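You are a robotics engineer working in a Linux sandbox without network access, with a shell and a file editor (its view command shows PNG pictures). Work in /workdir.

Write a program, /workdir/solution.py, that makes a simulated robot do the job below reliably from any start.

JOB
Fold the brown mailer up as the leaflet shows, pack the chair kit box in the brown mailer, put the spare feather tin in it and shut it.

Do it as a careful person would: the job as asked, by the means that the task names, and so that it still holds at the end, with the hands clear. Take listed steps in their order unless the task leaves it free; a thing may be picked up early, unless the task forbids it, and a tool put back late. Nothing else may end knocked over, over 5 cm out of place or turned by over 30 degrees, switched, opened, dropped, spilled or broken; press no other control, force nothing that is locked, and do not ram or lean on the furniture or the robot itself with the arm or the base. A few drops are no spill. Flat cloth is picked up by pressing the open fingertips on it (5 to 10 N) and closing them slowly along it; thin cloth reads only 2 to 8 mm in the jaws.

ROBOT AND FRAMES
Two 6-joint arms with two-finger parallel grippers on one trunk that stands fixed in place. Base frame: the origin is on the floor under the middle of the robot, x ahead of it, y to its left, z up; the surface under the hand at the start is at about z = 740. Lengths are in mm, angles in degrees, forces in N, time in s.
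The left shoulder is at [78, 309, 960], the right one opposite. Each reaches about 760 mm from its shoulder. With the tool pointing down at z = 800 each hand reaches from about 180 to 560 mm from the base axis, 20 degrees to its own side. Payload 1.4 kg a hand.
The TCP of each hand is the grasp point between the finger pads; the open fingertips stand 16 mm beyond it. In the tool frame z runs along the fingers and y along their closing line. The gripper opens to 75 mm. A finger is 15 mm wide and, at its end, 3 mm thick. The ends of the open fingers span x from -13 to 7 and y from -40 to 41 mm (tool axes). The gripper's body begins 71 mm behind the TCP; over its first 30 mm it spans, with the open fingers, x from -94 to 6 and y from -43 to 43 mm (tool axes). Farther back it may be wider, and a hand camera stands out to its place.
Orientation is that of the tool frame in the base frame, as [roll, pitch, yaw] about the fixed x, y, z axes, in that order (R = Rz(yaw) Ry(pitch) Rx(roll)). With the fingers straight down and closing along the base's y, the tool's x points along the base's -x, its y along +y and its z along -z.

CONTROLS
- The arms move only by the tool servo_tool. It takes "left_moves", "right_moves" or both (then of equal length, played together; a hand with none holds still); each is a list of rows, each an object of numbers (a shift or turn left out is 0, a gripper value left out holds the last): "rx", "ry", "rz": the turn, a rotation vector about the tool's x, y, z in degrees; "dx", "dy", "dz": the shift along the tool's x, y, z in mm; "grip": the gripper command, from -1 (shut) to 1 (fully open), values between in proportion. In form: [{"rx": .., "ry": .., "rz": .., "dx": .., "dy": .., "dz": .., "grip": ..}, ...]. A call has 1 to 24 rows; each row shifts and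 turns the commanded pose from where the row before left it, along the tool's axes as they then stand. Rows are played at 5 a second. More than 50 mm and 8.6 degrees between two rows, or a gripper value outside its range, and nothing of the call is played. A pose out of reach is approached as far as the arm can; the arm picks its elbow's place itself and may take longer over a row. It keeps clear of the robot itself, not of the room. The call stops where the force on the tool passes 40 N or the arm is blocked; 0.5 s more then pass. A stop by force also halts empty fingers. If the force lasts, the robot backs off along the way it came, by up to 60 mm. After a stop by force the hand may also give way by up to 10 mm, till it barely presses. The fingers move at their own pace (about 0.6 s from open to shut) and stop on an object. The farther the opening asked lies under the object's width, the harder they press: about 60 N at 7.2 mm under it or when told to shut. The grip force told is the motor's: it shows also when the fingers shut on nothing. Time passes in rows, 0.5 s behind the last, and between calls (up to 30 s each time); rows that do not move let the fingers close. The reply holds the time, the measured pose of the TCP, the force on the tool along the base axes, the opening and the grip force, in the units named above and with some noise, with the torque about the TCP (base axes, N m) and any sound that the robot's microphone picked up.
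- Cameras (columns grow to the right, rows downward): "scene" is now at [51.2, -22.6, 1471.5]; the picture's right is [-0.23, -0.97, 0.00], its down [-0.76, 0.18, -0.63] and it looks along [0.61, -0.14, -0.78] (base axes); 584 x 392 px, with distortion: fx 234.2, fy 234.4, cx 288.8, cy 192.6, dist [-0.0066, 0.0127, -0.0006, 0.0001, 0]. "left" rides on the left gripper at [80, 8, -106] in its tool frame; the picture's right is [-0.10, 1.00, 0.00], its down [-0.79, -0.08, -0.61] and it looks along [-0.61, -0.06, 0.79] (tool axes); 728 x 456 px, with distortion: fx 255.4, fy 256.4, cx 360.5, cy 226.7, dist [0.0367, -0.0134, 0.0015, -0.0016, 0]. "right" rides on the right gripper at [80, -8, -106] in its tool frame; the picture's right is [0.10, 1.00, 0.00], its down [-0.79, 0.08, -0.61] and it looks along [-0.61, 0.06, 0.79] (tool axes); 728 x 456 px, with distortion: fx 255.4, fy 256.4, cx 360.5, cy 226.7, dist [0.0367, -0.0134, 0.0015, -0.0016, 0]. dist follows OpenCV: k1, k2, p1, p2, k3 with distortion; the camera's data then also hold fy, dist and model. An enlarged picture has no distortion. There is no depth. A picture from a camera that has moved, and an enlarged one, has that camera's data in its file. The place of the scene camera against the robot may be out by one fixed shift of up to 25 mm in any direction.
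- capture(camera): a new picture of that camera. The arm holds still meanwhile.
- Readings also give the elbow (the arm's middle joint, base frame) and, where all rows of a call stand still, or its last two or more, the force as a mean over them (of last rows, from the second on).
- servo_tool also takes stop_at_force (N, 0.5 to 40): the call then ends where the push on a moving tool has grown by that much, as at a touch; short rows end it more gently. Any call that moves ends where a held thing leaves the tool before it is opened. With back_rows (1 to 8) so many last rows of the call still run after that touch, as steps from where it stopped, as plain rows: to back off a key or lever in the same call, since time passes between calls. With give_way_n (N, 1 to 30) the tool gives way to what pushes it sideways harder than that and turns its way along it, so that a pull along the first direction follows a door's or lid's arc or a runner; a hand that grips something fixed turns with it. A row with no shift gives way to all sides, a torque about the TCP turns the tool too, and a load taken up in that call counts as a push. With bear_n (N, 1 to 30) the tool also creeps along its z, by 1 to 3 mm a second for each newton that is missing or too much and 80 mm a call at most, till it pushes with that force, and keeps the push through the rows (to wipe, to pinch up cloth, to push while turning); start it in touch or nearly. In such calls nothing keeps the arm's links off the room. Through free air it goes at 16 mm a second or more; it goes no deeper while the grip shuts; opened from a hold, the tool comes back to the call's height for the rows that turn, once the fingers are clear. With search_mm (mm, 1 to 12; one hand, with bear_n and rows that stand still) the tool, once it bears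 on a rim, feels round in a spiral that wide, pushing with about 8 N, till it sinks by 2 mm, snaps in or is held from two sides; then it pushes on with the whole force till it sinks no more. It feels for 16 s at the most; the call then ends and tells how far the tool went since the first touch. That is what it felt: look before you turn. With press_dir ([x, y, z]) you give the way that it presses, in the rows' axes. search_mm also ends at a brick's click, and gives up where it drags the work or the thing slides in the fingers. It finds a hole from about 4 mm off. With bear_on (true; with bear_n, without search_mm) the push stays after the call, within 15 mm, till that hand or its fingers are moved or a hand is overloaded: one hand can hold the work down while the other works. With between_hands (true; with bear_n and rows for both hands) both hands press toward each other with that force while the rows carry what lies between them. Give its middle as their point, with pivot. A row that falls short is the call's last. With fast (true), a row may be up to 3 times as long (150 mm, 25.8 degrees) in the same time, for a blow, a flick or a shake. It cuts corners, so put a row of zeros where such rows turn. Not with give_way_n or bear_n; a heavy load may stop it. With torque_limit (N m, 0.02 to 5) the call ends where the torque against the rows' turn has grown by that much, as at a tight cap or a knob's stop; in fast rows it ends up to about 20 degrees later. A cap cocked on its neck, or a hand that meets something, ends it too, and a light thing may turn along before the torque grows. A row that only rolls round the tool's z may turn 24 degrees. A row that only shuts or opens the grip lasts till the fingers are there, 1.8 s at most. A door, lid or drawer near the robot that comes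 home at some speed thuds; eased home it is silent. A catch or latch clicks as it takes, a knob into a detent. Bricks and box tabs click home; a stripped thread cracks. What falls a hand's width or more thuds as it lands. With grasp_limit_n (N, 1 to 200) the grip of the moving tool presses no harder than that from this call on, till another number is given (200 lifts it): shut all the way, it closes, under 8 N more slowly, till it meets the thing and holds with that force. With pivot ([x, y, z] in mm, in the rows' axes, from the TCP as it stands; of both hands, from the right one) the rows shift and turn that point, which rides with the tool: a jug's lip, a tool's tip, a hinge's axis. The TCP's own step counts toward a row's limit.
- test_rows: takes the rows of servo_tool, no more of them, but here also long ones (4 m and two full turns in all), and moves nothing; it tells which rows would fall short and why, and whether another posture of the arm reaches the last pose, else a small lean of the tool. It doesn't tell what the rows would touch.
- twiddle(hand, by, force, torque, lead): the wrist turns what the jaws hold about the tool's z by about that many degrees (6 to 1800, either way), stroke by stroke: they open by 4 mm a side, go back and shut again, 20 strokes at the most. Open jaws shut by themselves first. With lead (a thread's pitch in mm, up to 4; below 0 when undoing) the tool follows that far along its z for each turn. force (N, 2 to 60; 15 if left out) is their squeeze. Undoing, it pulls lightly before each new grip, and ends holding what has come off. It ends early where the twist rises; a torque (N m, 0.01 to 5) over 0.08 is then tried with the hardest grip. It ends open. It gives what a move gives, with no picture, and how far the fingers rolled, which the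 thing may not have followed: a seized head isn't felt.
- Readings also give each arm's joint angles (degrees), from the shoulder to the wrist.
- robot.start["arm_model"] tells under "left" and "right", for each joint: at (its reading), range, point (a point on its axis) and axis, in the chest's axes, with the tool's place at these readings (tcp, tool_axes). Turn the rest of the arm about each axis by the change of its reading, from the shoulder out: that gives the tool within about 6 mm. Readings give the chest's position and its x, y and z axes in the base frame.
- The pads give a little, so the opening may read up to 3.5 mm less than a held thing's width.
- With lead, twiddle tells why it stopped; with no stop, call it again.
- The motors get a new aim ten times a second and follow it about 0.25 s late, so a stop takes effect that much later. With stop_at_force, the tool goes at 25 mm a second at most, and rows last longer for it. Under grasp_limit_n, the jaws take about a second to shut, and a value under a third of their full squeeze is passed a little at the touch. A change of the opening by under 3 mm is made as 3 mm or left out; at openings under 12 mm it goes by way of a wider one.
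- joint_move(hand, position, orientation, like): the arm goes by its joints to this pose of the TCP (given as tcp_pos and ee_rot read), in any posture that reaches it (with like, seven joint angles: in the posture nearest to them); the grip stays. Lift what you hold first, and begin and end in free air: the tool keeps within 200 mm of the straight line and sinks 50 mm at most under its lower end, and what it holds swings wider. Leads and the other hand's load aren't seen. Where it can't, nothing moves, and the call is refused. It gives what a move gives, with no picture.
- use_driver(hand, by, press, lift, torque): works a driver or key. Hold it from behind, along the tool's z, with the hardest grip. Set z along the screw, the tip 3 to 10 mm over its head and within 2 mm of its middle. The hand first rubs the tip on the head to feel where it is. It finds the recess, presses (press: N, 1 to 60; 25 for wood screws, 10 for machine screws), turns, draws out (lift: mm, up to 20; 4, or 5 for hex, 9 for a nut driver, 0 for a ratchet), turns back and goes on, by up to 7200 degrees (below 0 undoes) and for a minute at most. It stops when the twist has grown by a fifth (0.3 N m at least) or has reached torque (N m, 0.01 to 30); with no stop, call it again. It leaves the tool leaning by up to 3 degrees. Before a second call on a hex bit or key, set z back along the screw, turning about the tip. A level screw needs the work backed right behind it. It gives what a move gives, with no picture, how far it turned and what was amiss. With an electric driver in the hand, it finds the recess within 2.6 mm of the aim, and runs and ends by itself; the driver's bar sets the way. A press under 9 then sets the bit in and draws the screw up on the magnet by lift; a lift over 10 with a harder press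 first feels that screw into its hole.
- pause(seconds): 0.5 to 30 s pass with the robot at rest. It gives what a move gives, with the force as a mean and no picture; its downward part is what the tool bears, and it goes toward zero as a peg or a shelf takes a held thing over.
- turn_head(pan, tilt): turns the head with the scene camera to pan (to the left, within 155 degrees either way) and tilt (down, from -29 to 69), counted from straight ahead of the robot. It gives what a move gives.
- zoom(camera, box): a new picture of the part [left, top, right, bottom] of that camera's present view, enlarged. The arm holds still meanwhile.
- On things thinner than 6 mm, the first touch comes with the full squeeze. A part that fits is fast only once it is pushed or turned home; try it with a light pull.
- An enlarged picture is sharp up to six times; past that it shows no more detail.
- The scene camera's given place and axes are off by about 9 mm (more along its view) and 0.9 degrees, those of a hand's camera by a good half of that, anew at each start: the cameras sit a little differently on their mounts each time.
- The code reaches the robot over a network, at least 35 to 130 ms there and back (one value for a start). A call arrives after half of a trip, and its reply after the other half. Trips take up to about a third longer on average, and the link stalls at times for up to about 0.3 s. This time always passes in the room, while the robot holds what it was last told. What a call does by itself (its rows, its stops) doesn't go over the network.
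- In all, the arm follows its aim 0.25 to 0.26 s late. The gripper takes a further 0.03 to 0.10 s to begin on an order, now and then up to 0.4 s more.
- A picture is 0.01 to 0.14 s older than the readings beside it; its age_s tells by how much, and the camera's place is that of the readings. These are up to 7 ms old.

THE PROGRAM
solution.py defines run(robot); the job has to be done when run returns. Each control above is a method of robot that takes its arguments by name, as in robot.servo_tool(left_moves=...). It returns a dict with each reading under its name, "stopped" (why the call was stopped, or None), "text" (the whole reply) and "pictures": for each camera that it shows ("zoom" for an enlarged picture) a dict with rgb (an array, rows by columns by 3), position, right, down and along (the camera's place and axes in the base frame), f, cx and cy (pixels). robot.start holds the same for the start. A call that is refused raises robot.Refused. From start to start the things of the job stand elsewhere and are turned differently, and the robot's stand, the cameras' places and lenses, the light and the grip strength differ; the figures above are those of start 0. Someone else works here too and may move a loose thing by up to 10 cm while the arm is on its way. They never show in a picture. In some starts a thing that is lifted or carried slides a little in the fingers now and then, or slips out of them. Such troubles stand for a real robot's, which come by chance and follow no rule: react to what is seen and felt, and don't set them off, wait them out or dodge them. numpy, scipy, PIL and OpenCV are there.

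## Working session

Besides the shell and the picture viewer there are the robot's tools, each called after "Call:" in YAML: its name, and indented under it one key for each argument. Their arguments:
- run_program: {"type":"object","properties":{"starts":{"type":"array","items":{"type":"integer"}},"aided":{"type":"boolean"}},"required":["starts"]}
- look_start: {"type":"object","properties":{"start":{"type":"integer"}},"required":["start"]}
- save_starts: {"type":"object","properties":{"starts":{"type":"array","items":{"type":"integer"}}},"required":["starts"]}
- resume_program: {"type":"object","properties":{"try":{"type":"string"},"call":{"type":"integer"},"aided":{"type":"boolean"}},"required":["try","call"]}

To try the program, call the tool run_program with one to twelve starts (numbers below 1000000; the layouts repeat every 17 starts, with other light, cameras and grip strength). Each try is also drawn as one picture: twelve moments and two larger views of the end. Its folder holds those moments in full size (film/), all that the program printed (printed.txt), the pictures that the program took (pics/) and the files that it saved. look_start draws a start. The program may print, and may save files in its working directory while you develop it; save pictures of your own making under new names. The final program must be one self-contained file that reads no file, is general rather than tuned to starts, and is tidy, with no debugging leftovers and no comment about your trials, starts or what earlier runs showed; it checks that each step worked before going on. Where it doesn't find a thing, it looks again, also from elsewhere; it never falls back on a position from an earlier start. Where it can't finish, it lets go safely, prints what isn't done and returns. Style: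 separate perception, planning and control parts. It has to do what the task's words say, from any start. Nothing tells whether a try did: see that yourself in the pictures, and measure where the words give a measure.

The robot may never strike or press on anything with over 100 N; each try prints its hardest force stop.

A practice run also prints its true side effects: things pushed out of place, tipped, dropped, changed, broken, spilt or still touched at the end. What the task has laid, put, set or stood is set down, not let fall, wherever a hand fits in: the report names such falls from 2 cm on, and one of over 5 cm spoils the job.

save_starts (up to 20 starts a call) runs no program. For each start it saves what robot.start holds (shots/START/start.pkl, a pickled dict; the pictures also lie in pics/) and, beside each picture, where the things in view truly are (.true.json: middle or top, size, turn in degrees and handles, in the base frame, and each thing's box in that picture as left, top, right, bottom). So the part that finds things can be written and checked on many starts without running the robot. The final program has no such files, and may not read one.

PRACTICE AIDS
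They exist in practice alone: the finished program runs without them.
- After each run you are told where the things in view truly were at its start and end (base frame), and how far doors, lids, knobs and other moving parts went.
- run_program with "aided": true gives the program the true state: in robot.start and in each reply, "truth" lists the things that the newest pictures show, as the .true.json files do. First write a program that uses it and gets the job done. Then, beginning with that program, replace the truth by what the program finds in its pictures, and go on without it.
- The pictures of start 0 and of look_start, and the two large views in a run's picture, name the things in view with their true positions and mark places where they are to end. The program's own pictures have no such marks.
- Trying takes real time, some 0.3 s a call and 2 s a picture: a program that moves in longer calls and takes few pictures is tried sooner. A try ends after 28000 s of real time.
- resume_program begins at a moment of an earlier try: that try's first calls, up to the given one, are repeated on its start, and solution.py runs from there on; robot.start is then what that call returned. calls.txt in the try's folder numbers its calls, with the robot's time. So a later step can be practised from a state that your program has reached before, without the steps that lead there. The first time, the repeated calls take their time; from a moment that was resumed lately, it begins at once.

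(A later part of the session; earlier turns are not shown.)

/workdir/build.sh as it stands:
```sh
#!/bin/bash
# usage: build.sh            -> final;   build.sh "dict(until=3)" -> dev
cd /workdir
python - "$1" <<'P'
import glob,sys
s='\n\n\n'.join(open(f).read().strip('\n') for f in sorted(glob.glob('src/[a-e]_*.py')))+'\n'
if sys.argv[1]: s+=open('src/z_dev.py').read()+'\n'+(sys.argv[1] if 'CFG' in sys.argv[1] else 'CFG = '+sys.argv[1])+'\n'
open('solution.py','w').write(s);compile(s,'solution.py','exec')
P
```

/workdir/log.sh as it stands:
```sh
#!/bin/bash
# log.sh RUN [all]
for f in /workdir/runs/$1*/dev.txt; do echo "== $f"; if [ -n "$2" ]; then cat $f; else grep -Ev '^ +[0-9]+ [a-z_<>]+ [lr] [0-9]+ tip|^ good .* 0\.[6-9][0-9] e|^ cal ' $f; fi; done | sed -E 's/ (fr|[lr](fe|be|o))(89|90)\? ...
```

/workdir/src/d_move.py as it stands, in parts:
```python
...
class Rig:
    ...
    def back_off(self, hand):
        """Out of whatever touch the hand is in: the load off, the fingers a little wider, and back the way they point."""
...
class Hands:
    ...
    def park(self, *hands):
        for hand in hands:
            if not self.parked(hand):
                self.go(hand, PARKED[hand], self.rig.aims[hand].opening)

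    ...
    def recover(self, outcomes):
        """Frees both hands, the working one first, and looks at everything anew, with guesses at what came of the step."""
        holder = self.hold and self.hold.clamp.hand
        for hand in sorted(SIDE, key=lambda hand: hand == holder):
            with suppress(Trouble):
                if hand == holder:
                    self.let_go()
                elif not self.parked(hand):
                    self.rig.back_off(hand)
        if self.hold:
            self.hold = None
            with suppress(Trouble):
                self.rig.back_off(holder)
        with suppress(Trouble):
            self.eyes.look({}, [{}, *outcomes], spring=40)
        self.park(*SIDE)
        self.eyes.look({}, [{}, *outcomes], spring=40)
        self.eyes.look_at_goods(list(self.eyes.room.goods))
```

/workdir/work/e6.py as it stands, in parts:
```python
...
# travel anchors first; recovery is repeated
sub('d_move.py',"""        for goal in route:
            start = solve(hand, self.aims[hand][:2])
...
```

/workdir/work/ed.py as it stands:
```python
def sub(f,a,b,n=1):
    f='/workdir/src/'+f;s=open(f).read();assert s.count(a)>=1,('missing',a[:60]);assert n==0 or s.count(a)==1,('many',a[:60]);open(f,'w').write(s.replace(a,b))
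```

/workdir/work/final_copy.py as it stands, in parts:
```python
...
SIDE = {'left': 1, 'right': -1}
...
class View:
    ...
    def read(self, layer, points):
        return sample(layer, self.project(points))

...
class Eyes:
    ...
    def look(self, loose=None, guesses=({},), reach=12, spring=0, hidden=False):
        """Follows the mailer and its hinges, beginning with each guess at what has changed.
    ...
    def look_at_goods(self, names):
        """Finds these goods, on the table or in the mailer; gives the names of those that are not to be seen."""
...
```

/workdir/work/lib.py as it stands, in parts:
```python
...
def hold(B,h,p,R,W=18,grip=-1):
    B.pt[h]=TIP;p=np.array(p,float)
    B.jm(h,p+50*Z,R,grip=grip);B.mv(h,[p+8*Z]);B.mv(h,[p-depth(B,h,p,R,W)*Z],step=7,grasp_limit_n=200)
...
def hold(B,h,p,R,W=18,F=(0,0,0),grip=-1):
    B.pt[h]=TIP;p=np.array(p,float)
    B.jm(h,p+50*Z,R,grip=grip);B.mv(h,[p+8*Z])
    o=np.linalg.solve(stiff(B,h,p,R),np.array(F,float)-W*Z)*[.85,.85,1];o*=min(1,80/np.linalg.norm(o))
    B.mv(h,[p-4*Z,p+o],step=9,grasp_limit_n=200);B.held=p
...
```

```bash
cd /workdir; cat src/c_keys.py; cat brief.sh s.sh; cat work/sweep.sh
```

```text
# ======================================================================================
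# Planning: the strokes of the hands, in the frame of the thing they work on
# ======================================================================================

NO_FORCE = np.zeros(3)
# A key pose of the fingertips. Its point lies between them, or on one of them (finger +1 or -1). They are to push
# with force there; grip is the opening asked for, if not their width; card holds the hinge angles at that moment.
Key = namedtuple('Key', 'p R width force finger grip card', defaults=(0, NO_FORCE, 0, None, {}))


def eased(key):
    return key._replace(force=NO_FORCE)


def shifted(key, shift):
    return key._replace(p=key.p + shift, force=NO_FORCE)


def drawn_back(key, distance):
    return shifted(key, -distance * key.R[:, 2])


def tipped(key, R, pivot, shift):
    return key._replace(p=pivot + R @ (key.p - pivot) + shift, R=R @ key.R, force=NO_FORCE)


def opened(key, width):
    return key._replace(width=width, grip=None, force=NO_FORCE)


def placed(key, spot):
    """A key of the mailer's frame in the world."""
    place = on_table(spot)
    return Key(*chain(place, key[:2]), key.width, place[1] @ key.force, key.finger, key.grip, key.card)


def asked_opening(key):
    return key.width if key.grip is None else key.grip


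def spread(keys, step, degrees):
    """The keys with as many between them as it takes to keep each step, and each change of the opening, small."""
    out = keys[:1]
    for a, b in zip(keys, keys[1:]):
        n = max(steps_needed(a, b, step, degrees), int(abs(asked_opening(b) - asked_opening(a)) / 4))
        for t in np.arange(1, n + 1) / n:
            width, force, grip = (x + (y - x) * t for x, y in ((a.width, b.width), (a.force, b.force), (asked_opening(a), asked_opening(b))))
            out.append(Key(*between(a, b, t), width, force, b.finger, grip))
    return out


def push(angles, name, u, v, R, force=0):
    """The shut fingertips against the outer face of a panel, at the point (u, v) of the blank."""
    p, inward = on_panel(angles, name, u, v)
    tips = 2.5 * abs(R[:, 1] @ inward) + 5.5 * abs(R[:, 0] @ inward)
    return Key(p - inward * (CARD / 2 + tips), R, 0, force * inward, card=angles)


def touch_down(key):
    """From above into touch; only then the force is built up."""
    return [shifted(key, 8 * Z), shifted(key, -4 * Z), key]


DRAG_KEYS = [Key(vec(u, 0, CARD), tool(azimuth, 0), 75, -8 * Z) for u in (0, 85, 165) for azimuth in (0, 45, -45)]


# ---------------------------------------------------------------- the front wall

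# Ways to pinch the front wall: the hand, where along the wall, its sideways tilt and the side that its camera is on.
Stance = namedtuple('Stance', 'hand v tilt roll')
STANCES = [Stance(hand, v, tilt, roll) for hand in SIDE for v in (-60, -35, 35, 60) for tilt in (0, 10, -10, 20) for roll in (0, 180)]
CREASE, LEAN, PINCH_FORCE = -51.5, 34, 19.5


def pinch(stance, u, lean, width, force, grip=None):
    """One finger stands on the base at u and the hand leans inward about it; the other is outside the front wall."""
    R = tool(-90 * SIDE[stance.hand], stance.tilt, stance.roll)
    lowest_corner = 5.5 * abs(sind(stance.tilt))
    return Key(vec(u, stance.v, CARD + lowest_corner), rot(Y, lean) @ R, width, -force * Z, np.sign(R[0, 1]), grip)


def crack_stand(stance):
    return pinch(stance, CREASE + 2, -2, 70, PINCH_FORCE)


def crack_keys(stance, width, lean):
    """With the wall pinched from its crease to its edge, rolling the hand lifts it off the table."""
    return [pinch(stance, CREASE - WALL + width + 1, a, width, PINCH_FORCE, 0) for a in np.linspace(0, lean, int(lean / 8) + 1)[1:]]


def fold_keys(stance, angle):
    """The stand and the stroke that carry the front wall further from this angle, right over if it is high enough."""
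    foot = min(42, 70 - WALL * cosd(angle))
    rise = np.degrees(np.arcsin(min(1, (WALL * sind(angle) + foot * sind(LEAN)) / WALL)))
    steps = [(0, angle + 3), (LEAN, LEAN + min(rise, 75))] + ([(LEAN, LEAN + 90), (LEAN, LEAN + 110)] if rise > 48 else [])
    stroke = []
    for lean, wall in steps:
        width = foot * cosd(lean) + WALL * cosd(wall - lean) + 1.5 if wall - lean <= 90 else foot * sind(wall) / sind(wall - lean)
        stroke.append(pinch(stance, CREASE + foot, lean, width, PINCH_FORCE, max(0, width - 12))._replace(card={'front': wall}))
    return pinch(stance, CREASE + foot, 0, min(75, foot + WALL * cosd(angle) + 12), PINCH_FORCE), stroke


# ---------------------------------------------------------------- holds on the mailer

class Clamp(namedtuple('Clamp', 'hand wall along tilt roll')):
    """A grip on the front wall, or on the finished side wall that is on the hand's own side."""

    @property
    def key(self):
        s = SIDE[self.hand]
        if self.wall == 'front':
            return Key(vec(CREASE, s * self.along, 32), tool(-90 * s, self.tilt, self.roll), CARD, grip=0)
        return Key(vec(self.along, 100 * s, 32), tool(0, self.tilt), 9, grip=0)


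def front_clamp(hand, along=62, tilt=26, roll=0):
    return Clamp(hand, 'front', along, tilt, roll)


def side_clamp(hand, tilt=20):
    return Clamp(hand, 'side', -6, tilt, 0)


FRONT_CLAMPS = [front_clamp(hand, v, tilt, roll) for tilt in (26, 5) for roll in (0, 180) for hand in SIDE for v in (62, -45)]


def pinned(key):
    """A clamp that also presses the mailer on the table."""
    return key._replace(p=key.p - 2 * Z, force=-6 * Z)


def clamp_entry(clamp, angles):
    """The open fingers over the wall, which may still lean outward, and astride it."""
    if clamp.wall == 'side':
        return drawn_back(opened(clamp.key, 40), 65), opened(clamp.key, 40)
    lean = 0 if is_locked(angles, -1) else np.clip(WALL * cosd(angles.get('front', 0) - 10), 0, 40)
    astride = shifted(opened(clamp.key, min(72, 30 + 1.3 * lean)), -0.45 * lean * X)
    return shifted(astride, 55 * Z), astride


# ---------------------------------------------------------------- the back wall

LIFT_CLAMP = front_clamp('left', 45, 20)
LIFTED = tipped(LIFT_CLAMP.key, rot(X, -17) @ rot(Y, -12), vec(CREASE, 45, 0), vec(-3, 0, 70))
BASE_HOLD = Key(vec(-12, 20, CARD + 1), tool(-90, 22), 50, -20 * Z, card={'back': 74})
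FLAP_HOLD = Key(vec(0, 158, CARD), tool(-90, 24, -90), 0, -22 * Z)
# Wall angle, distance from the crease, v, length of finger beyond that point, azimuth, tilt, force.
ROD = [(14, 190, -87, 45, 64, 68, 1), (30, 190, -87, 45, 66, 74, 1.4), (50, 190, -87, 45, 68, 76, 1.4),
       (65, 190, -87, 45, 68, 74, 1.4), (80, 188, -87, 45, 70, 70, 1.4), (95, 185, -87, 45, 72, 64, 1.4),
       (108, 180, -85, 35, 80, 56, 1.5), (117, 160, -65, 5, 88, 50, 1.5), (121, 110, -58, 0, 88, 44, 1.5),
       (124, 58, -55, 0, 88, 40, 2)]


def rod_key(angle, distance, v, beyond, azimuth, tilt, force):
    """The shut fingers lie like a rod behind the lid, which is the lever for the back wall."""
    R = tool(azimuth, tilt, 90)
    key = push({'back': angle}, 'back', -CREASE + distance, v, R, force)
    inward = vec(-sind(angle), 0, cosd(angle))
    return key._replace(p=key.p + beyond * (R[:, 2] - 0.25 * abs(R[:, 1] @ inward) * inward))


def rod_at(angle):
    return eased(rod_key(*[np.interp(angle, [row[0] for row in ROD], column) for column in zip(*ROD)]))


def rod_entry():
    """Level along the table, under the lid's right edge."""
    key = eased(rod_key(*ROD[0]))
    key, ahead = key._replace(p=key.p * [1, 1, 0] + 16 * Z), rot(Z, ROD[0][4]) @ X
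    return [shifted(key, 30 * Z - 125 * ahead), shifted(key, -70 * ahead), key]


def overbend_keys(rows=((140, 60, 4), (154, 62, 6), (166, 62, 8), (172, 62, 11))):
    """Card springs back by two fifths of its bend, so the wall is pressed almost flat."""
    return [push({'back': angle}, 'back', -CREASE + distance, -55, tool(88, 36, 90), force) for angle, distance, force in rows]


def upright_keys(angle):
    """Pushes a back wall that was knocked outward upright again."""
    return [push({'back': a}, 'back', 101.5, -88, tool(110, 40, 130), force) for a, force in ((angle - 18, 0), (angle, 2), (98, 2))]


# ---------------------------------------------------------------- the ears and the side walls

# Ear angle, height on the wall, azimuth, tilt, roll (as for the right side), force. The first angle counts from the ear's own.
EARS = {
    ('front ear', -1): [(-22, 28, 70, 41, 180), (10, 28, 66, 42, 178), (40, 26, 68, 41, 178), (70, 24, 74, 40, 180),
                        (100, 22, 82, 39, 185), (125, 20, 85, 38, 185), (152, 20, 87, 37, 185)],
    ('back ear', -1): [(-22, 18, 120, 32, 114), (10, 18, 112, 36, 108), (40, 18, 94, 48, 93), (70, 18, 87, 56, 90),
                       (100, 18, 82, 62, 90), (125, 18, 67, 64, 92), (150, 18, 57, 66, 89)],
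    ('front ear', 1): [(-22, 34, 16, 26, -80), (10, 34, 49, 34, -59), (40, 34, 72, 44, -51), (70, 34, 89, 55, -47),
                       (100, 34, 101, 61, -45), (125, 36, 108, 64, -45), (148, 38, 115, 65, -41)],
    ('back ear', 1): [(-22, 24, 110, 53, 104), (10, 24, 110, 53, 104), (40, 24, 98, 55, 102), (70, 24, 87, 59, 99),
                      (100, 24, 81, 62, 96), (125, 26, 73, 63, 99), (148, 28, 64, 63, 103)]}


def ear_keys(name, angles):
    s, end, keys = name[1], 1 if name[0] == 'back ear' else -1, []
    for (angle, height, azimuth, tilt, roll), force in zip(EARS[name], (0, 4.5, 4, 3, 2.5, 2, 2)):
        angle += 0 if keys else angles.get(name, 0)
        if not keys or angle > angles.get(name, 0):
            keys.append(push({**angles, name: angle}, name, end * (height - CREASE), s * 135, tool(-s * azimuth, tilt, -s * roll), force))
    return keys


def side_tool(s, lean, tilt):
    return rot(X, -s * lean) @ tool(0, tilt)


def flap_lift(clamp, s):
    """The holding hand tips the mailer so that the side flap leaves the table."""
    if clamp.wall == 'front':
        return tipped(clamp.key, rot(X, 5 * s), vec(0, -230 * s, 0), 3 * Z)
    return tipped(clamp.key, rot(X, 4 * s), vec(0, -104 * s, 0), 8 * Z)


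def flap_entry(s):
    return [Key(vec(-8, s * v, z), side_tool(s, 58, 12)) for v, z in ((262, 24), (256, 9), (221, 9))]


def roll_keys(s):
    """The inner finger carries the side flap up and over the ears; then the outer one backs the outer wall."""
    keys = []
    for outer, bend, along, lean, width, force, u, tilt in (
            (6, 4, 46, 58, 0, 1.5, -8, 12), (22, 8, 46, 62, 0, 1.5, -8, 10), (45, 10, 42, 66, 0, 1.5, -8, 10),
            (66, 10, 32, 66, 0, 1.5, -10, 15), (88, 12, 22, 64, 10, 3, -12, 22), (90, 40, 20, 54, 30, 4, -14, 28),
            (90, 70, 19, 44, 44, 4, -15, 30), (90, 100, 19, 34, 46, 4, -15, 30), (89, 122, 26, 22, None, 2, -15, 31),
            (89, 145, 34, 10, None, 0, -14, 32)):
        top = min(90, max(bend / 2, bend - 8))
        angles, R = {('outer', s): outer, ('top', s): top, ('inner', s): bend - top}, side_tool(s, lean, tilt)
        (p, inward), across, grip = on_panel(angles, ('inner', s), u, s * (175.2 + along), 0), -s * R[:, 1], None
        if width is None:
            wall, normal = on_panel(angles, ('outer', s), u, s * 120, 0)
            width = (p - wall) @ normal / (across @ normal)
            grip = width + 2 - (bend - 95) / 6
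        keys.append(Key(p - across * width / 2 - inward * 2.5 * max(0, across @ inward), R, width, force * inward, grip=grip))
    return keys


def lock_keys(s, roll=22):
    """Down beside the inner wall, press its tab over the base, and roll inward till the tab drops into its slot."""
    R = side_tool(s, 0, 36)
    reach = [Key(vec(-6, s * 90, 30), side_tool(s, 5, 34), 31), Key(vec(2, s * 88, 14), side_tool(s, 2, 36), 37)]
    press = [Key(vec(2, s * (105 - width / 2), 15), R, width) for width in (34, 9)]
    rolled = []
    for angle in np.linspace(2, roll, 6):
        width = 9.4 + 52 * sind(angle)
        key = Key(vec(3, s * (104.7 - width / 2), 15), R, width, grip=width - 8)
        rolled.append(tipped(key, rot(X, s * angle), vec(0, s * 104.8, 66.6), 0))
    return reach + press, rolled, Key(vec(-3, s * 98, 30), R, 40), Key(vec(-11, s * 98, 90), R, 40)


# ---------------------------------------------------------------- the lid and the goods

TRAY = {**locked_side(1), **locked_side(-1)}
GRIP_FORCE = {'kit': 20, 'tin': 15}
SLOTS = {'kit': vec(0, -25, CARD), 'tin': vec(0, 54, CARD)}
RELEASE = 55


def tuck_key(angles):
    """The jaws on both faces of the tuck flap, coming over its free edge from the left."""
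    p, R = panel_poses(angles)['tuck']
    z = -Y * sind(40) - R[:, 0] * cosd(40)
    x = np.cross(R[:, 2], z)
    x = x * np.sign(x[1])
    return Key(p + R @ [242.3, 50, CARD / 2], np.c_[x, np.cross(z, x), z], CARD, grip=0, card=angles)


def tuck_keys(rows=((-15, 20), (-30, 45), (-45, 75), (-55, 100), (-60, 120), (-62, 135))):
    return [tuck_key({**TRAY, 'lid': lid, 'tuck': tuck}) for lid, tuck in rows]


def wing_keys(s, angles):
    """The lid gives way while the wing is pushed round, so the stroke leads it."""
    name, keys = ('wing', s), []
    for angle, out, lead, force in ((-34, 45, 0, 0), (10, 43, 9, 3), (52, 42, 10, 3.3), (84, 43, 4, 3), (110, 43, -3, 3),
                                    (140, 42, -10, 3), (167, 42, -15, 3)):
        angle += 0 if keys else angles.get(name, 0)
        if not keys or angle > angles.get(name, 0) - 8:
            keys.append(push({**angles, 'lid': angles['lid'] + lead, name: angle}, name, 170.5, s * (92.3 + out), tool(-s * 50, 66), force))
    return keys


def shut_keys(angles):
    """The open fingers fork over the crease between lid and tuck flap: one lowers the lid, the other steers the flap in."""
    def point(lid, tuck, along, clear=0):
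        return on_panel({**TRAY, 'back': 89, 'lid': lid, 'tuck': tuck}, 'tuck' if along > 0 else 'lid', 216.3 + along, 0, -clear)[0]

    def fork(lid, tuck, middle, y, width, force):
        z = np.cross(Y, y) * cosd(34) - Y * sind(34)
        return Key(middle, np.c_[np.cross(y, z), y, z], width, -force * Z, card={'lid': lid, 'tuck': tuck})

    def one(lid, tuck, along, slope, width, force, clear=1.5):
        y = vec(cosd(slope), 0, sind(slope))
        return fork(lid, tuck, point(lid, tuck, along, clear) + y * np.sign(along) * width / 2, y, width, force)

    def both(lid, tuck, back, force):
        a, b = point(lid, tuck, -back), point(lid, tuck, 35)
        key = fork(lid, tuck, (a + b) / 2, (a - b) / norm(a - b), norm(a - b) - 1, force)
        return key._replace(p=key.p - 1.5 * key.R[:, 2])
    lid, tuck = angles['lid'], angles['tuck']
    return [one(lid, tuck, 35, -8, 52, 2, 5.5), one(lid + 8, 92, 35, -8, 50, 2), one(max(0, lid + 10), 104, 35, -8, 44, 2),
            both(max(15, lid + 12), 106, 20, 3), both(30, 108, 24, 3), both(45, 112, 26, 3.5), both(56, 115, 26, 3.5),
            both(62, 115, 26, 3.5), both(67, 114, 26, 3.5), one(70, 110, -26, 26, 56, 5), one(76, 100, -26, 22, 75, 5),
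            one(84, 100, -26, 15, 75, 7), one(92, 100, -26, 10, 75, 7), one(92, 100, -26, 10, 75, 14)]


def slot_for(name, packed):
    """The goods lie in a row that has to leave room for the lid's wings at both ends."""
    return SLOTS[name] + (packed['kit'][1] - SLOTS['kit'][1]) * Y if name == 'tin' else SLOTS[name]


def packing_ways(slot, inside):
    """Low round the left wing, over the left wall, and down in front of the tuck flap's edge."""
    down = [slot + 25 * Z, slot - 2 * Z]
    over = [*np.linspace((-16, 140, 92), slot + (-16, 0, 89), 3), slot + (-10, 0, 55)]
    lane = [(130, 250, 30), (45, 244, 30), (21, 234, 30), (6, 218, 30), (3, 190, 35)]
    ways = [[lane[max(i, entry)] for i in range(len(lane))] + [(0, 175, 92), *over, *down] for entry in range(len(lane))]
    return np.array([down] if inside else ways)


def grasp_key(point, azimuth, tilt, lean=0):
    """The jaws round a good whose underside's middle is at the point; the kit box lies along the azimuth."""
    return Key(point + (6 + lean / 2) * Z, rot(Y, lean) @ tool(azimuth, tilt), KIT_SIZE[1], grip=0)


# ---------------------------------------------------------------- the stages of the job

# What a stage needs room for: the keys of the working hand, those that the other hand holds the mailer with, and
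# the mailer's shape; and the spot on the table that suits both arms best where nothing is in the way.
Stage = namedtuple('Stage', 'hand keys holds shape best clamp', defaults=(None, None))
WORK_SPOT = vec(372, -135, 2)


def front_wall_stage(stance):
    stand, stroke = fold_keys(stance, 45)
    return Stage(stance.hand, [crack_stand(stance), crack_keys(stance, 62, LEAN)[-1], stand, *stroke[1:3],
                               shifted(opened(stroke[2], 75), 40 * Z)], [], {})


def lay_out_stages():
    shape, stages = {'front': 90, 'back': 88}, {}
    rod = [rod_key(*row) for row in ROD]
    stages['back'] = Stage('right', rod_entry() + rod + overbend_keys() + [drawn_back(rod_at(72), 90)],
                           [LIFTED, BASE_HOLD, FLAP_HOLD], {'front': 75}, vec(342, -140, 0), LIFT_CLAMP)

    def held(name, clamp, keys, best, holds=()):
        stages[name] = Stage(OTHER[clamp.hand], keys, [*holds, pinned(clamp.key)], shape, best, clamp)
    for s, clamp in ((-1, front_clamp('left')), (1, side_clamp('right', 34))):
        for name in (('front ear', s), ('back ear', s)):
            stroke = ear_keys(name, {**shape, ('back ear', s): -29})
            held(name, clamp, [drawn_back(stroke[0], 30)] + stroke, WORK_SPOT)
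        reach, rolled, _, clear = lock_keys(s)
        held(('inner', s), clamp, flap_entry(s) + roll_keys(s) + reach + [rolled[-1], clear]
             + ([drawn_back(upright_keys(80)[0], 30)] + upright_keys(80) if s < 0 else []), WORK_SPOT, [flap_lift(clamp, s)])
        shape = {**shape, **locked_side(s)}
    held('tuck', side_clamp('right', 34), [drawn_back(tuck_key(TRAY), 60)] + tuck_keys(), WORK_SPOT)
    shape = {**shape, 'lid': -24, 'tuck': 70}
    points = [slot + z * Z for slot in SLOTS.values() for z in (0, 60)] + [vec(6, 218, 30)]
    stages['pack'] = Stage('left', [grasp_key(point, -90, 15) for point in points], [], shape, vec(364, -88, 29))
    for s, clamp in ((1, side_clamp('right')), (-1, front_clamp('left', 50))):
        stroke = wing_keys(s, shape)
        held(('wing', s), clamp, [shifted(stroke[0], s * 38 * Y)] + stroke, vec(352, -68, 17))
    shape = {**shape, ('wing', 1): 100, ('wing', -1): 100}
    stroke = shut_keys(shape)
    stages['lid'] = Stage('left', [shifted(stroke[0], 35 * Z)] + stroke, [], shape, vec(342, -54, 17))
    return stages


STAGES = lay_out_stages()
#!/bin/bash
# brief.sh RUN : steps, troubles, stops
for f in /workdir/runs/$1*/dev.txt; do echo "== $f"; python - $f <<'P'
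import sys,re
out=[];last=''
for l in open(sys.argv[1]):
    l=l.strip()
    if l.startswith('STEP'): w=l.split();out.append('[%s@%s]'%(w[1],w[w.index('call')+1]))
    elif l.startswith('look'):
        last=l;e=re.search(r'e\[(.*?)\]',l);bad=[m for m in re.findall(r'([a-z]+)(-?\d+)\((-?\d+)\)',l) if abs(int(m[1])-int(m[2]))>9]
        fit=max(float(x.split(':')[0]) for x in l.split()[2].split('/')) if ':' in l.split()[2] else 0
        if bad or fit<.36 or e and max(abs(float(x)) for x in e.group(1).split())>3.5: out.append('{%s %.2f %s %s}'%(l.split()[1],fit,e.group(0) if e else '',' '.join('%s%s(%s)'%m for m in bad)))
    elif l.startswith('TROUBLE'): out.append('\n  '+re.sub(r'\(the readings.*one','',l)[:230]+'\n ')
    elif l.startswith('>>'): out.append('click' if 'click' in l else 'slip@'+l.split()[1] if 'left the tool' in l else '' if 'stopped' in l or 'reach' in l else l[:80])
    elif l.startswith('set_aside'): out.append('aside-'+l.split()[-1])
    elif l.startswith('carry'): out.append('C')
    elif l.startswith(('END','GAVE','survey','Trace','File')) or 'Error' in l: out.append('\n'+re.sub(r'array|\(|\)|\'','',l)[:170]+'\n')
print(re.sub(r'\n\s*\n','\n',' '.join(out)).strip())
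P
done
s () 
{ 
    ./log.sh $1 all | awk -v a=$2 -v b=$3 '{n=0; for(i=1;i<=NF;i++) if($i ~ /^[0-9]+$/){n=$i+0;break}} ($1=="STEP"){n=$(NF-3)+0} n>=a && n<=b'
}
#!/bin/bash
cd /workdir/work; export OMP_NUM_THREADS=1 OPENBLAS_NUM_THREADS=1
timeout 560 python mock.py $1 > m_a.txt 2>&1 &
timeout 560 python mock.py $2 > m_b.txt 2>&1; wait; cat m_a.txt m_b.txt | sed -E 's/T C\[ 372 -135 2\]/W/g; s/ 10 11 T C\[355 -90 31\] 12 13 T C\[352 -68 17\] 14 T 15/ ../; s/ 0 1 2 2 2 2 3//; s/ 5 T C\[ 361 -131 -3\] 6 7/ 567/' | sed -E "s/array//g; s/\{.card.: .([3-9]).*/c\1/" | cut -c1-260
```

```bash
cd /workdir; tail -12 runs/108_start39/dev.txt | cut -c1-260; grep -n "JOINT_RANGE\|def solve\|def forward\|def joint_margin" src/a_model.py; sed -n '/^def solve/,/^def /p' src/a_model.py; cat src/b_zeyes.py
```

```text
 look 177 0.14:42/0.08:24/0.15:43/0.08:25/0.14:40 [380 -125 -1] e[0.5 0.8 1 ] fr90 ba76(92) li4(0) lbe-29(-22) lw4(1) rfe89? rbe88 rw2
TROUBLE 177 the mailer does not look as expected ['roll_side_flap', 'set_back_wall_upright', 'look', 'look']
 >> 178 right hand out of reach, approached as far as the arm can: row 10 (row 10: joint 4 at its end (1 is at the shoulder); short by 12.0 mm and 0.0 degrees)
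  178 back_off r 12 tip [147 -135 77] lead [-0 -0 0] 0.0 F [-9 4 -4] w 0.0
  179 let_go l 24 tip [-70 64 85] lead [2 1 2] 0.6 F [1 -0 -3] w 71.7
 look 180 0.60:144/0.26:51/0.28:43 [386 -126 -2] e[0.5 0.1 0.5] fr72 ba90 li2 lbe-29(-22) lw4(1) rfe90? rbe90 rw2
  181 park l 2 tip [-77 62 146] lead [1 1 1] 0.5 F [-0 0 -1] w 71.7
  182 park l 19 tip [-199 635 245] lead [-2 1 -1] 0.3 F [3 4 2] w 71.7
 >> 183 right hand out of reach, approached as far as the arm can: row 2 (row 2: joint 4 at its end (1 is at the shoulder); short by 33.0 mm and 3.0 degrees)
  183 park r 12 tip [142 -183 109] lead [-0 -0 -0] 0.0 F [4 -0 -1] w 0.0
GAVE UP the right hand fell short
END 183 430.8 real 494 [386 -126 -2] e[0.5 0.1 0.5] fr72 ba90 li2 lbe-29(-22) lw4(1) rfe90 rbe90 rw2
131:JOINT_RANGE = np.array([[-148, 173], [-88, 118], [26, 168], [-88, 88], [2, 178], [-118, 118]], float)
144:def forward(hand, q):
161:def solve(hand, pose):
162:    """Joint angles for a pose; beyond reach the arm is stretched, which JOINT_RANGE rules out."""
180:def joint_margin(q):
181:    return np.minimum(q - JOINT_RANGE[:, 0], JOINT_RANGE[:, 1] - q).min(-1)
def solve(hand, pose):
    """Joint angles for a pose; beyond reach the arm is stretched, which JOINT_RANGE rules out."""
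    s, (p, R) = SIDE[hand], pose
    w = p - R @ FLANGE - shoulder(hand)
    pan = np.degrees(np.arctan2(w[..., 1], w[..., 0]))
    z = turn(rot(Z, -pan), R[..., 2])
    yaw = np.degrees(np.arcsin(np.clip(z[..., 1], -1, 1)))
    dip = np.degrees(np.arctan2(-z[..., 2], z[..., 0]))
    out, up = np.hypot(w[..., 0], w[..., 1]) - 20 - 74 * cosd(dip), w[..., 2] + 74 * sind(dip)
    d = np.hypot(out, up)
    inner = np.degrees(np.arccos(np.clip((UPPER_ARM ** 2 + FOREARM ** 2 - d * d) / (2 * UPPER_ARM * FOREARM), -1, 1)))
    lift = np.degrees(np.arccos(np.clip((UPPER_ARM ** 2 + d * d - FOREARM ** 2) / (2 * UPPER_ARM * d), -1, 1)))
    q2 = np.degrees(np.arctan2(out, up)) - lift
    q3 = 180 - inner + np.degrees(np.arctan2(60, 245))
    roll = tr(rot(Z, pan) @ rot(Y, dip) @ rot(Z, yaw)) @ R @ TOOL_AXES.T
    q6 = -s * np.degrees(np.arctan2(roll[..., 2, 1], roll[..., 1, 1]))
    return np.stack([-s * pan, q2, q3, wrap(dip - q2 - q3 + 90), 90 + s * yaw, q6], -1)


def joint_margin(q):


class Eyes:
    """Takes the pictures and keeps what they tell about the room, the goods and the mailer.

    The world frame is set by the blank as the scene camera first sees it; the hands are calibrated against it.
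    """

    def __init__(self, robot, rig):
        self.robot, self.rig = robot, rig
        self.mounts = {hand: chain(inverse(rig.pose(hand)), camera_pose(robot.start['pictures'][hand])) for hand in SIDE}
        self.fix, self.wide, self.room = WORLD, None, None
        self.spot, self.angles, self.packed = None, {}, {}

    def scene_view(self, reply):
        picture, = reply['pictures'].values()
        return View(picture, chain(self.fix, camera_pose(picture))).balance(TABLE_MIDDLE)

    def overview(self):
        self.wide = self.scene_view(self.robot.capture(camera='scene'))
        return self.wide

    def close_up(self, points):
        pixels, size = self.wide.project(points.reshape(-1, 3)), vec(*self.wide.light.shape[::-1])
        half = size / 2 * np.clip((np.ptp(pixels, axis=0) / size).max() + 0.05, 0.3, 1)
        middle = np.clip((pixels.min(0) + pixels.max(0)) / 2, half, size - half)
        return self.scene_view(self.robot.zoom(camera='scene', box=np.r_[middle - half, middle + half].tolist()))

    def hand_view(self, hand):
        """A hand camera's picture, and the joint readings that go with it."""
        picture = self.robot.capture(camera=hand)['pictures'][hand]
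        q = solve(hand, chain(camera_pose(picture), inverse(self.mounts[hand])))
        return View(picture, self.rig.calibrations[hand].camera(q, self.mounts[hand])), q

    def survey(self, pan, tilt):
        """Finds the blank, corrects the scene camera's pose by it, and finds the rest of the room."""
        self.robot.turn_head(pan=pan, tilt=tilt)
        self.fix = WORLD
        spot, fit = spot_blank(self.overview())
        if fit < 0.3:
            raise Trouble('the blank was not found')
        view = self.close_up(apply(on_table(spot), card_points({})))
        seen = camera_from_blank(view, spot)[0]
        yaw = rvec(view.pose[1] @ seen[1].T)[2]
        gauge = (view.pose[0] - rot(Z, yaw) @ seen[0]) * [1, 1, 0], rot(Z, yaw)
        self.spot = vec(*chain(gauge, on_table(spot))[0][:2], spot[2] + yaw)
        self.fix = chain(chain(gauge, seen), inverse(view.pose))
        self.wide.pose = chain(self.fix, self.wide.pose)
        leaflet, fit = spot_leaflet(self.wide)
        if fit < 1.2:
            raise Trouble('the leaflet was not found')
        self.room = Room(spot_table(self.wide, self.spot, leaflet), leaflet)
        if self.look_at_goods(SIZES):
            raise Trouble('the kit box or the tin was not found')

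    def shift_world(self, shift):
        room, move = self.room, (shift, np.eye(3))
        self.fix, self.wide.pose, self.spot = chain(move, self.fix), chain(move, self.wide.pose), self.spot + shift
        room.table, room.leaflet = room.table + shift[:2], room.leaflet + shift
        room.goods = {name: spot + shift for name, spot in room.goods.items()}

    def sighting(self, hand):
        """Where the flat blank shows a hand's camera to be."""
        view, q = self.hand_view(hand)
        found, fit = spot_blank(view.balance(TABLE_MIDDLE), self.spot)
        if fit < 0.2:
            raise Trouble('the blank is not in view')
        view.pose = chain(chain(on_table(self.spot), inverse(on_table(found))), view.pose)
        return Sighting(q, self.mounts[hand], *camera_from_blank(view, self.spot))

    def look(self, loose=None, guesses=({},), reach=12, spring=0, hidden=False):
        """Follows the mailer and its hinges, beginning with each guess at what has changed.

        Loose tells how far single hinges may be off, spring how far all that a touch can move; a mailer that is
        mostly hidden by an arm need not fit the picture as well.
        """
        def slack(shape):
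            usual = {name: degrees for name, degrees in springy(shape, spring or 8).items() if spring or name in ('back', 'lid')}
            return {**usual, **(loose or {})}
        evidence = partial(Evidence, hiding=self.rig.in_sight(), table_corner=self.room.table)
        shapes = [{**self.angles, **guess} for guess in guesses]
        for search in (None, (110, 20), (280, 60)):
            spot = track_mailer(evidence(self.overview()), self.spot, shapes[0], {}, search).spot if search else self.spot
            picture = evidence(self.close_up(apply(on_table(spot), np.vstack([card_points(shape) for shape in shapes]))))
            best = max((track_mailer(picture, spot, shape, slack(shape), (reach, 2 + reach / 6)) for shape in shapes), key=lambda track: track.score)
            if best.fit > (0.18 if hidden and not search else 0.3):
                self.spot, self.angles = best.spot, best.angles
                return
        raise Trouble('the mailer does not look as expected')

    def in_mailer(self, spot):
        return (spot - self.spot) @ rot(Z, self.spot[2])

    def look_at_goods(self, names):
        """Finds these goods, on the table or in the mailer; gives the names of those that are not to be seen."""
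        room, missing = self.room, []
        area = room.table + [0, 400], room.table + TABLE_SIZE
        view = self.close_up(mesh(*zip(*area), [TABLE_Z]))

        def behind_leaflet(points):
            x, y, _ = np.moveaxis(apply(inverse(on_table(room.leaflet)), points), -1, 0)
            return (x > 0) & (y > -220 - 0.3 * x)
        for name in names:
            spot, fit = spot_good(view, name, area, ignore=behind_leaflet)
            u, v, _ = self.in_mailer(spot)
            if fit < 0.35:
                missing.append(name)
            elif is_locked(self.angles, 1) and abs(u) < 45 and abs(v) < 90:
                self.packed[name] = self.in_mailer(spot_good(view, name, (spot[:2] - 5, spot[:2] + 5), CARD)[0])
                del room.goods[name]
            else:
                room.goods[name] = spot
        return missing

    def good_place(self, name):
        """The middle of a good's underside and the good's turn, in the world."""
        if name in self.packed:
            return apply(on_table(self.spot), vec(*self.packed[name][:2], CARD))[0], self.spot[2] + self.packed[name][2]
        return on_table(self.room.goods[name])[0], self.room.goods[name][2]

    def good_near(self, view, name, point, reach):
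        """The spot of a good whose underside should be at that point, or None."""
        spot, fit = spot_good(view, name, (point[:2] - reach, point[:2] + reach), point[2] - TABLE_Z)
        return spot if fit > 0.17 else None
```

```bash
cd /workdir/work; cat > e7.py <<'E'
exec(open('ed.py').read())
sub('d_move.py','''        holder = self.hold and self.hold.clamp.hand
        for hand in sorted(SIDE, key=lambda hand: hand == holder):''','''        for last in (False, False, True):
            self.free_hands()
            with suppress(Trouble):
                self.eyes.look({}, [{}, *outcomes], spring=40)
            with suppress(() if last else Trouble):
                self.park(*SIDE)
                self.eyes.look({}, [{}, *outcomes], spring=40)
                self.eyes.look_at_goods(list(self.eyes.room.goods))
                return

    def free_hands(self):
        """The working hand first, then the one that holds."""
        holder = self.hold and self.hold.clamp.hand
        for hand in sorted(SIDE, key=lambda hand: hand == holder):''')
sub('d_move.py','''                self.rig.back_off(holder)
        with suppress(Trouble):
            self.eyes.look({}, [{}, *outcomes], spring=40)
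        self.park(*SIDE)
        self.eyes.look({}, [{}, *outcomes], spring=40)
        self.eyes.look_at_goods(list(self.eyes.room.goods))''','''                self.rig.back_off(holder)''')
sub('d_move.py','''"""Frees both hands, the working one first, and looks''','''"""Frees both hands and looks''')
E
python e7.py; cd ..; ./build.sh; cp solution.py work/final_copy.py; cat work/lk.py | head -40; OFF="8 4" work/sweep.sh "0 1 2 3 4 5 6 7 8" "9 10 11 12 13 14 15 16"
```

```text
exec(open('/workdir/work/load.py').read())
def looks(run):
    out=[]
    for f in sorted(glob.glob('/workdir/runs/%s*/looks.pkl'%run)):
        h=open(f,'rb')
        while True:
            try: d=pickle.load(h)
            except EOFError: break
            if d['picture'] is not None: out.append(dict(d,tracks=[],run=f.split('/')[-2]))
            out[-1]['tracks'].append((d['args'],d['got']))
    return out
def evid(d): return Evidence(View(d['picture'],d['pose']).balance(TABLE_MIDDLE),d['arms'],state(d['run'])[0]['room'][0])
def fmt(A,T={}): return ' '.join('%s%.0f'%(short(n)[:3],a)+('(%.0f)'%T[n] if n in T and abs(T[n]-a)>2.5 else '') for n,a in A.items() if abs(a)>2 or abs(T.get(n,0))>2)
def score(ev,spot,A):
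    (s,),(w,)=ev.support(on_table(spot),ev.rim(spot,A),1.1);return '%.0f/%.0f=%.2f'%(s,w,s/(w+20))
0 ASIDE-tin[([520., 188]), ([358., 260])] T C[ 350 -141 0] 4 T 5 6 T C[ 367 -136 2] 7 T 8 9 10 11 T C[359 -89 31] 12 13 T C[357 -74 15] 14 T 15 | todo 0 t=691 n=226 cpu 21 
1 T C[ 434 -224 -50] T C[ 342 -140 0] T 4 ASIDE-tin[([489., 240]), ([358., 260])] W 5 T C[ 366 -136 -3] 6 7 W T 8 T C[ 366 -136 5] 9 W 10 11 T C[359 -89 31] 12 13 T C[357 -74 15] 14 T 15 | todo 0 t=723 n=234 cpu 24 
2 T 4 W 5 T C[ 366 -136 -3] 6 7 W T 8 ASIDE-tin[([352., 320]), ([242., 111])] ASIDE-tin[([352., 320]), ([278., 200])] T C[ 344 -136 16] 9 W 10 11 T C[359 -89 31] 12 13 T C[357 -74 15] 14 T 15 | todo 0 t=752 n=244 cpu 25 
3 T C[ 342 -140 0] 4 W 5 T C[ 366 -136 -3] 6 T C[ 386 -124 -3] 7 W T 8 T C[ 353 -192 20] 9 W 10 11 T C[359 -89 31] 12 13 T C[357 -74 15] 14 T 15 | todo 0 t=702 n=225 cpu 23 
4 ASIDE-kit[([312., 320]), ([264., 205])] T C[ 342 -140 0] 4 W 5 T C[ 366 -136 -3] 6 7 W T 8 T C[ 352 -146 14] 9 W 10 11 T C[359 -89 31] 12 13 T C[357 -74 15] 14 T 15 | todo 0 t=703 n=228 cpu 24 
5 T C[ 342 -140 0] 4 W 5 T C[ 366 -136 -3] 6 T C[ 386 -124 -3] 7 W T 8 ASIDE-tin[([352., 320]), ([232., 113])] ASIDE-tin[([352., 320]), ([278., 200])] T C[ 344 -141 14] 9 W 10 11 T C[359 -89 31] 12 13 T C[357 -74 15] 14 T 15 | todo 0 t=745 n=245 cpu 28 
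6 ASIDE-tin[([452., 300]), ([483., -35])] ASIDE-tin[([452., 300]), ([478., 200])] T C[ 333 -146 -3] T 4 W 5 T C[ 366 -136 -3] 6 7 W T 8 9 10 11 T C[359 -89 31] 12 13 T C[357 -74 15] 14 T 15 | todo 0 t=736 n=241 cpu 26 
7 T C[ 342 -140 0] 4 W 5 T C[ 366 -136 -3] 6 T C[ 386 -124 -3] 7 W T 8 9 10 11 T C[359 -89 31] 12 13 T C[357 -74 15] 14 T 15 | todo 0 t=678 n=220 cpu 19 
8 T C[ 342 -140 0] T 4 ASIDE-tin[([496., 306]), ([358., 260])] W 5 T C[ 366 -136 -3] 6 7 W T 8 9 10 11 T C[359 -89 31] 12 13 T C[357 -74 15] 14 T 15 | todo 0 t=725 n=233 cpu 24 
9 ASIDE-tin[([372., 320]), ([309., 25])] ASIDE-tin[([372., 320]), ([478., 200])] T C[ 342 -140 0] 4 W 5 T C[ 366 -136 -3] 6 7 W T 8 T C[ 369 -136 5] 9 W 10 11 T C[359 -89 31] 12 13 T C[357 -74 15] 14 T 15 | todo 0 t=716 n=235 cpu 25 
10 ASIDE-tin[([496., 104]), ([358., 260])] T C[ 342 -140 0] T 4 W 5 T C[ 366 -136 -3] 6 7 ASIDE-kit[([472., 300]), ([358., 260])] W 8 9 10 11 T C[359 -89 31] 12 13 T C[357 -74 15] 14 T 15 | todo 0 t=739 n=243 cpu 23 
11 ASIDE-tin[([352., 320]), ([357., -22])] ASIDE-tin[([352., 320]), ([278., 200])] T C[ 325 -202 -5] T 4 W 5 T C[ 353 -136 -5] 6 T C[ 363 -148 -1] 7 T C[ 377 -136 14] T 8 T C[ 336 -346 11] 9 W 10 11 T C[359 -89 31] 12 13 T C[357 -74 15] 14 T 15 | todo 0 t=772 
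12 ASIDE-tin[([241., 155]), ([338., 280])] T C[ 331 -185 -9] T 4 W 5 T C[ 353 -136 -5] 6 T C[ 363 -136 -1] 7 T C[ 377 -136 12] T 8 T C[ 333 -334 11] 9 W 10 11 T C[359 -89 31] 12 13 T C[357 -74 15] 14 T 15 | todo 0 t=754 n=245 cpu 27 
13 T C[ 342 -140 0] T 4 W 5 T C[ 366 -136 -3] 6 T C[ 386 -124 -3] 7 W T 8 T C[ 366 -136 12] 9 ASIDE-kit[([352., 320]), ([329., 179])] ASIDE-tin[([352., 320]), ([278., 200])] W 10 11 T C[359 -89 31] 12 13 T C[357 -74 15] 14 T 15 | todo 0 t=796 n=254 cpu 29 
14 T C[ 342 -140 0] 4 W 5 T C[ 366 -136 -3] 6 T C[ 386 -124 -3] 7 W T 8 T C[ 352 -185 12] 9 W 10 11 T C[359 -89 31] 12 13 T C[357 -74 15] 14 T 15 | todo 0 t=685 n=222 cpu 22 
15 T C[ 325 -146 -5] T 4 W 5 T C[ 353 -136 -5] 6 T C[ 361 -148 0] 7 T C[ 391 -136 19] T 8 T C[ 350 -324 13] 9 ASIDE-kit[([332., 320]), ([209., 99])] W 10 11 T C[359 -89 31] 12 13 T C[357 -74 15] 14 T 15 | todo 0 t=779 n=258 cpu 24 c4
16 ASIDE-tin[([352., 320]), ([383., 34])] ASIDE-tin[([352., 320]), ([278., 200])] T C[ 342 -163 -7] T 4 W 5 T C[ 366 -136 -3] 6 7 W T 8 T C[ 366 -136 14] 9 W 10 11 T C[359 -89 31] 12 13 T C[357 -74 15] 14 T 15 | todo 0 t=738 n=242 cpu 26 
```

```bash
cd /workdir; ./build.sh "dict(fails=6)"
```

```text
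(no output)
```

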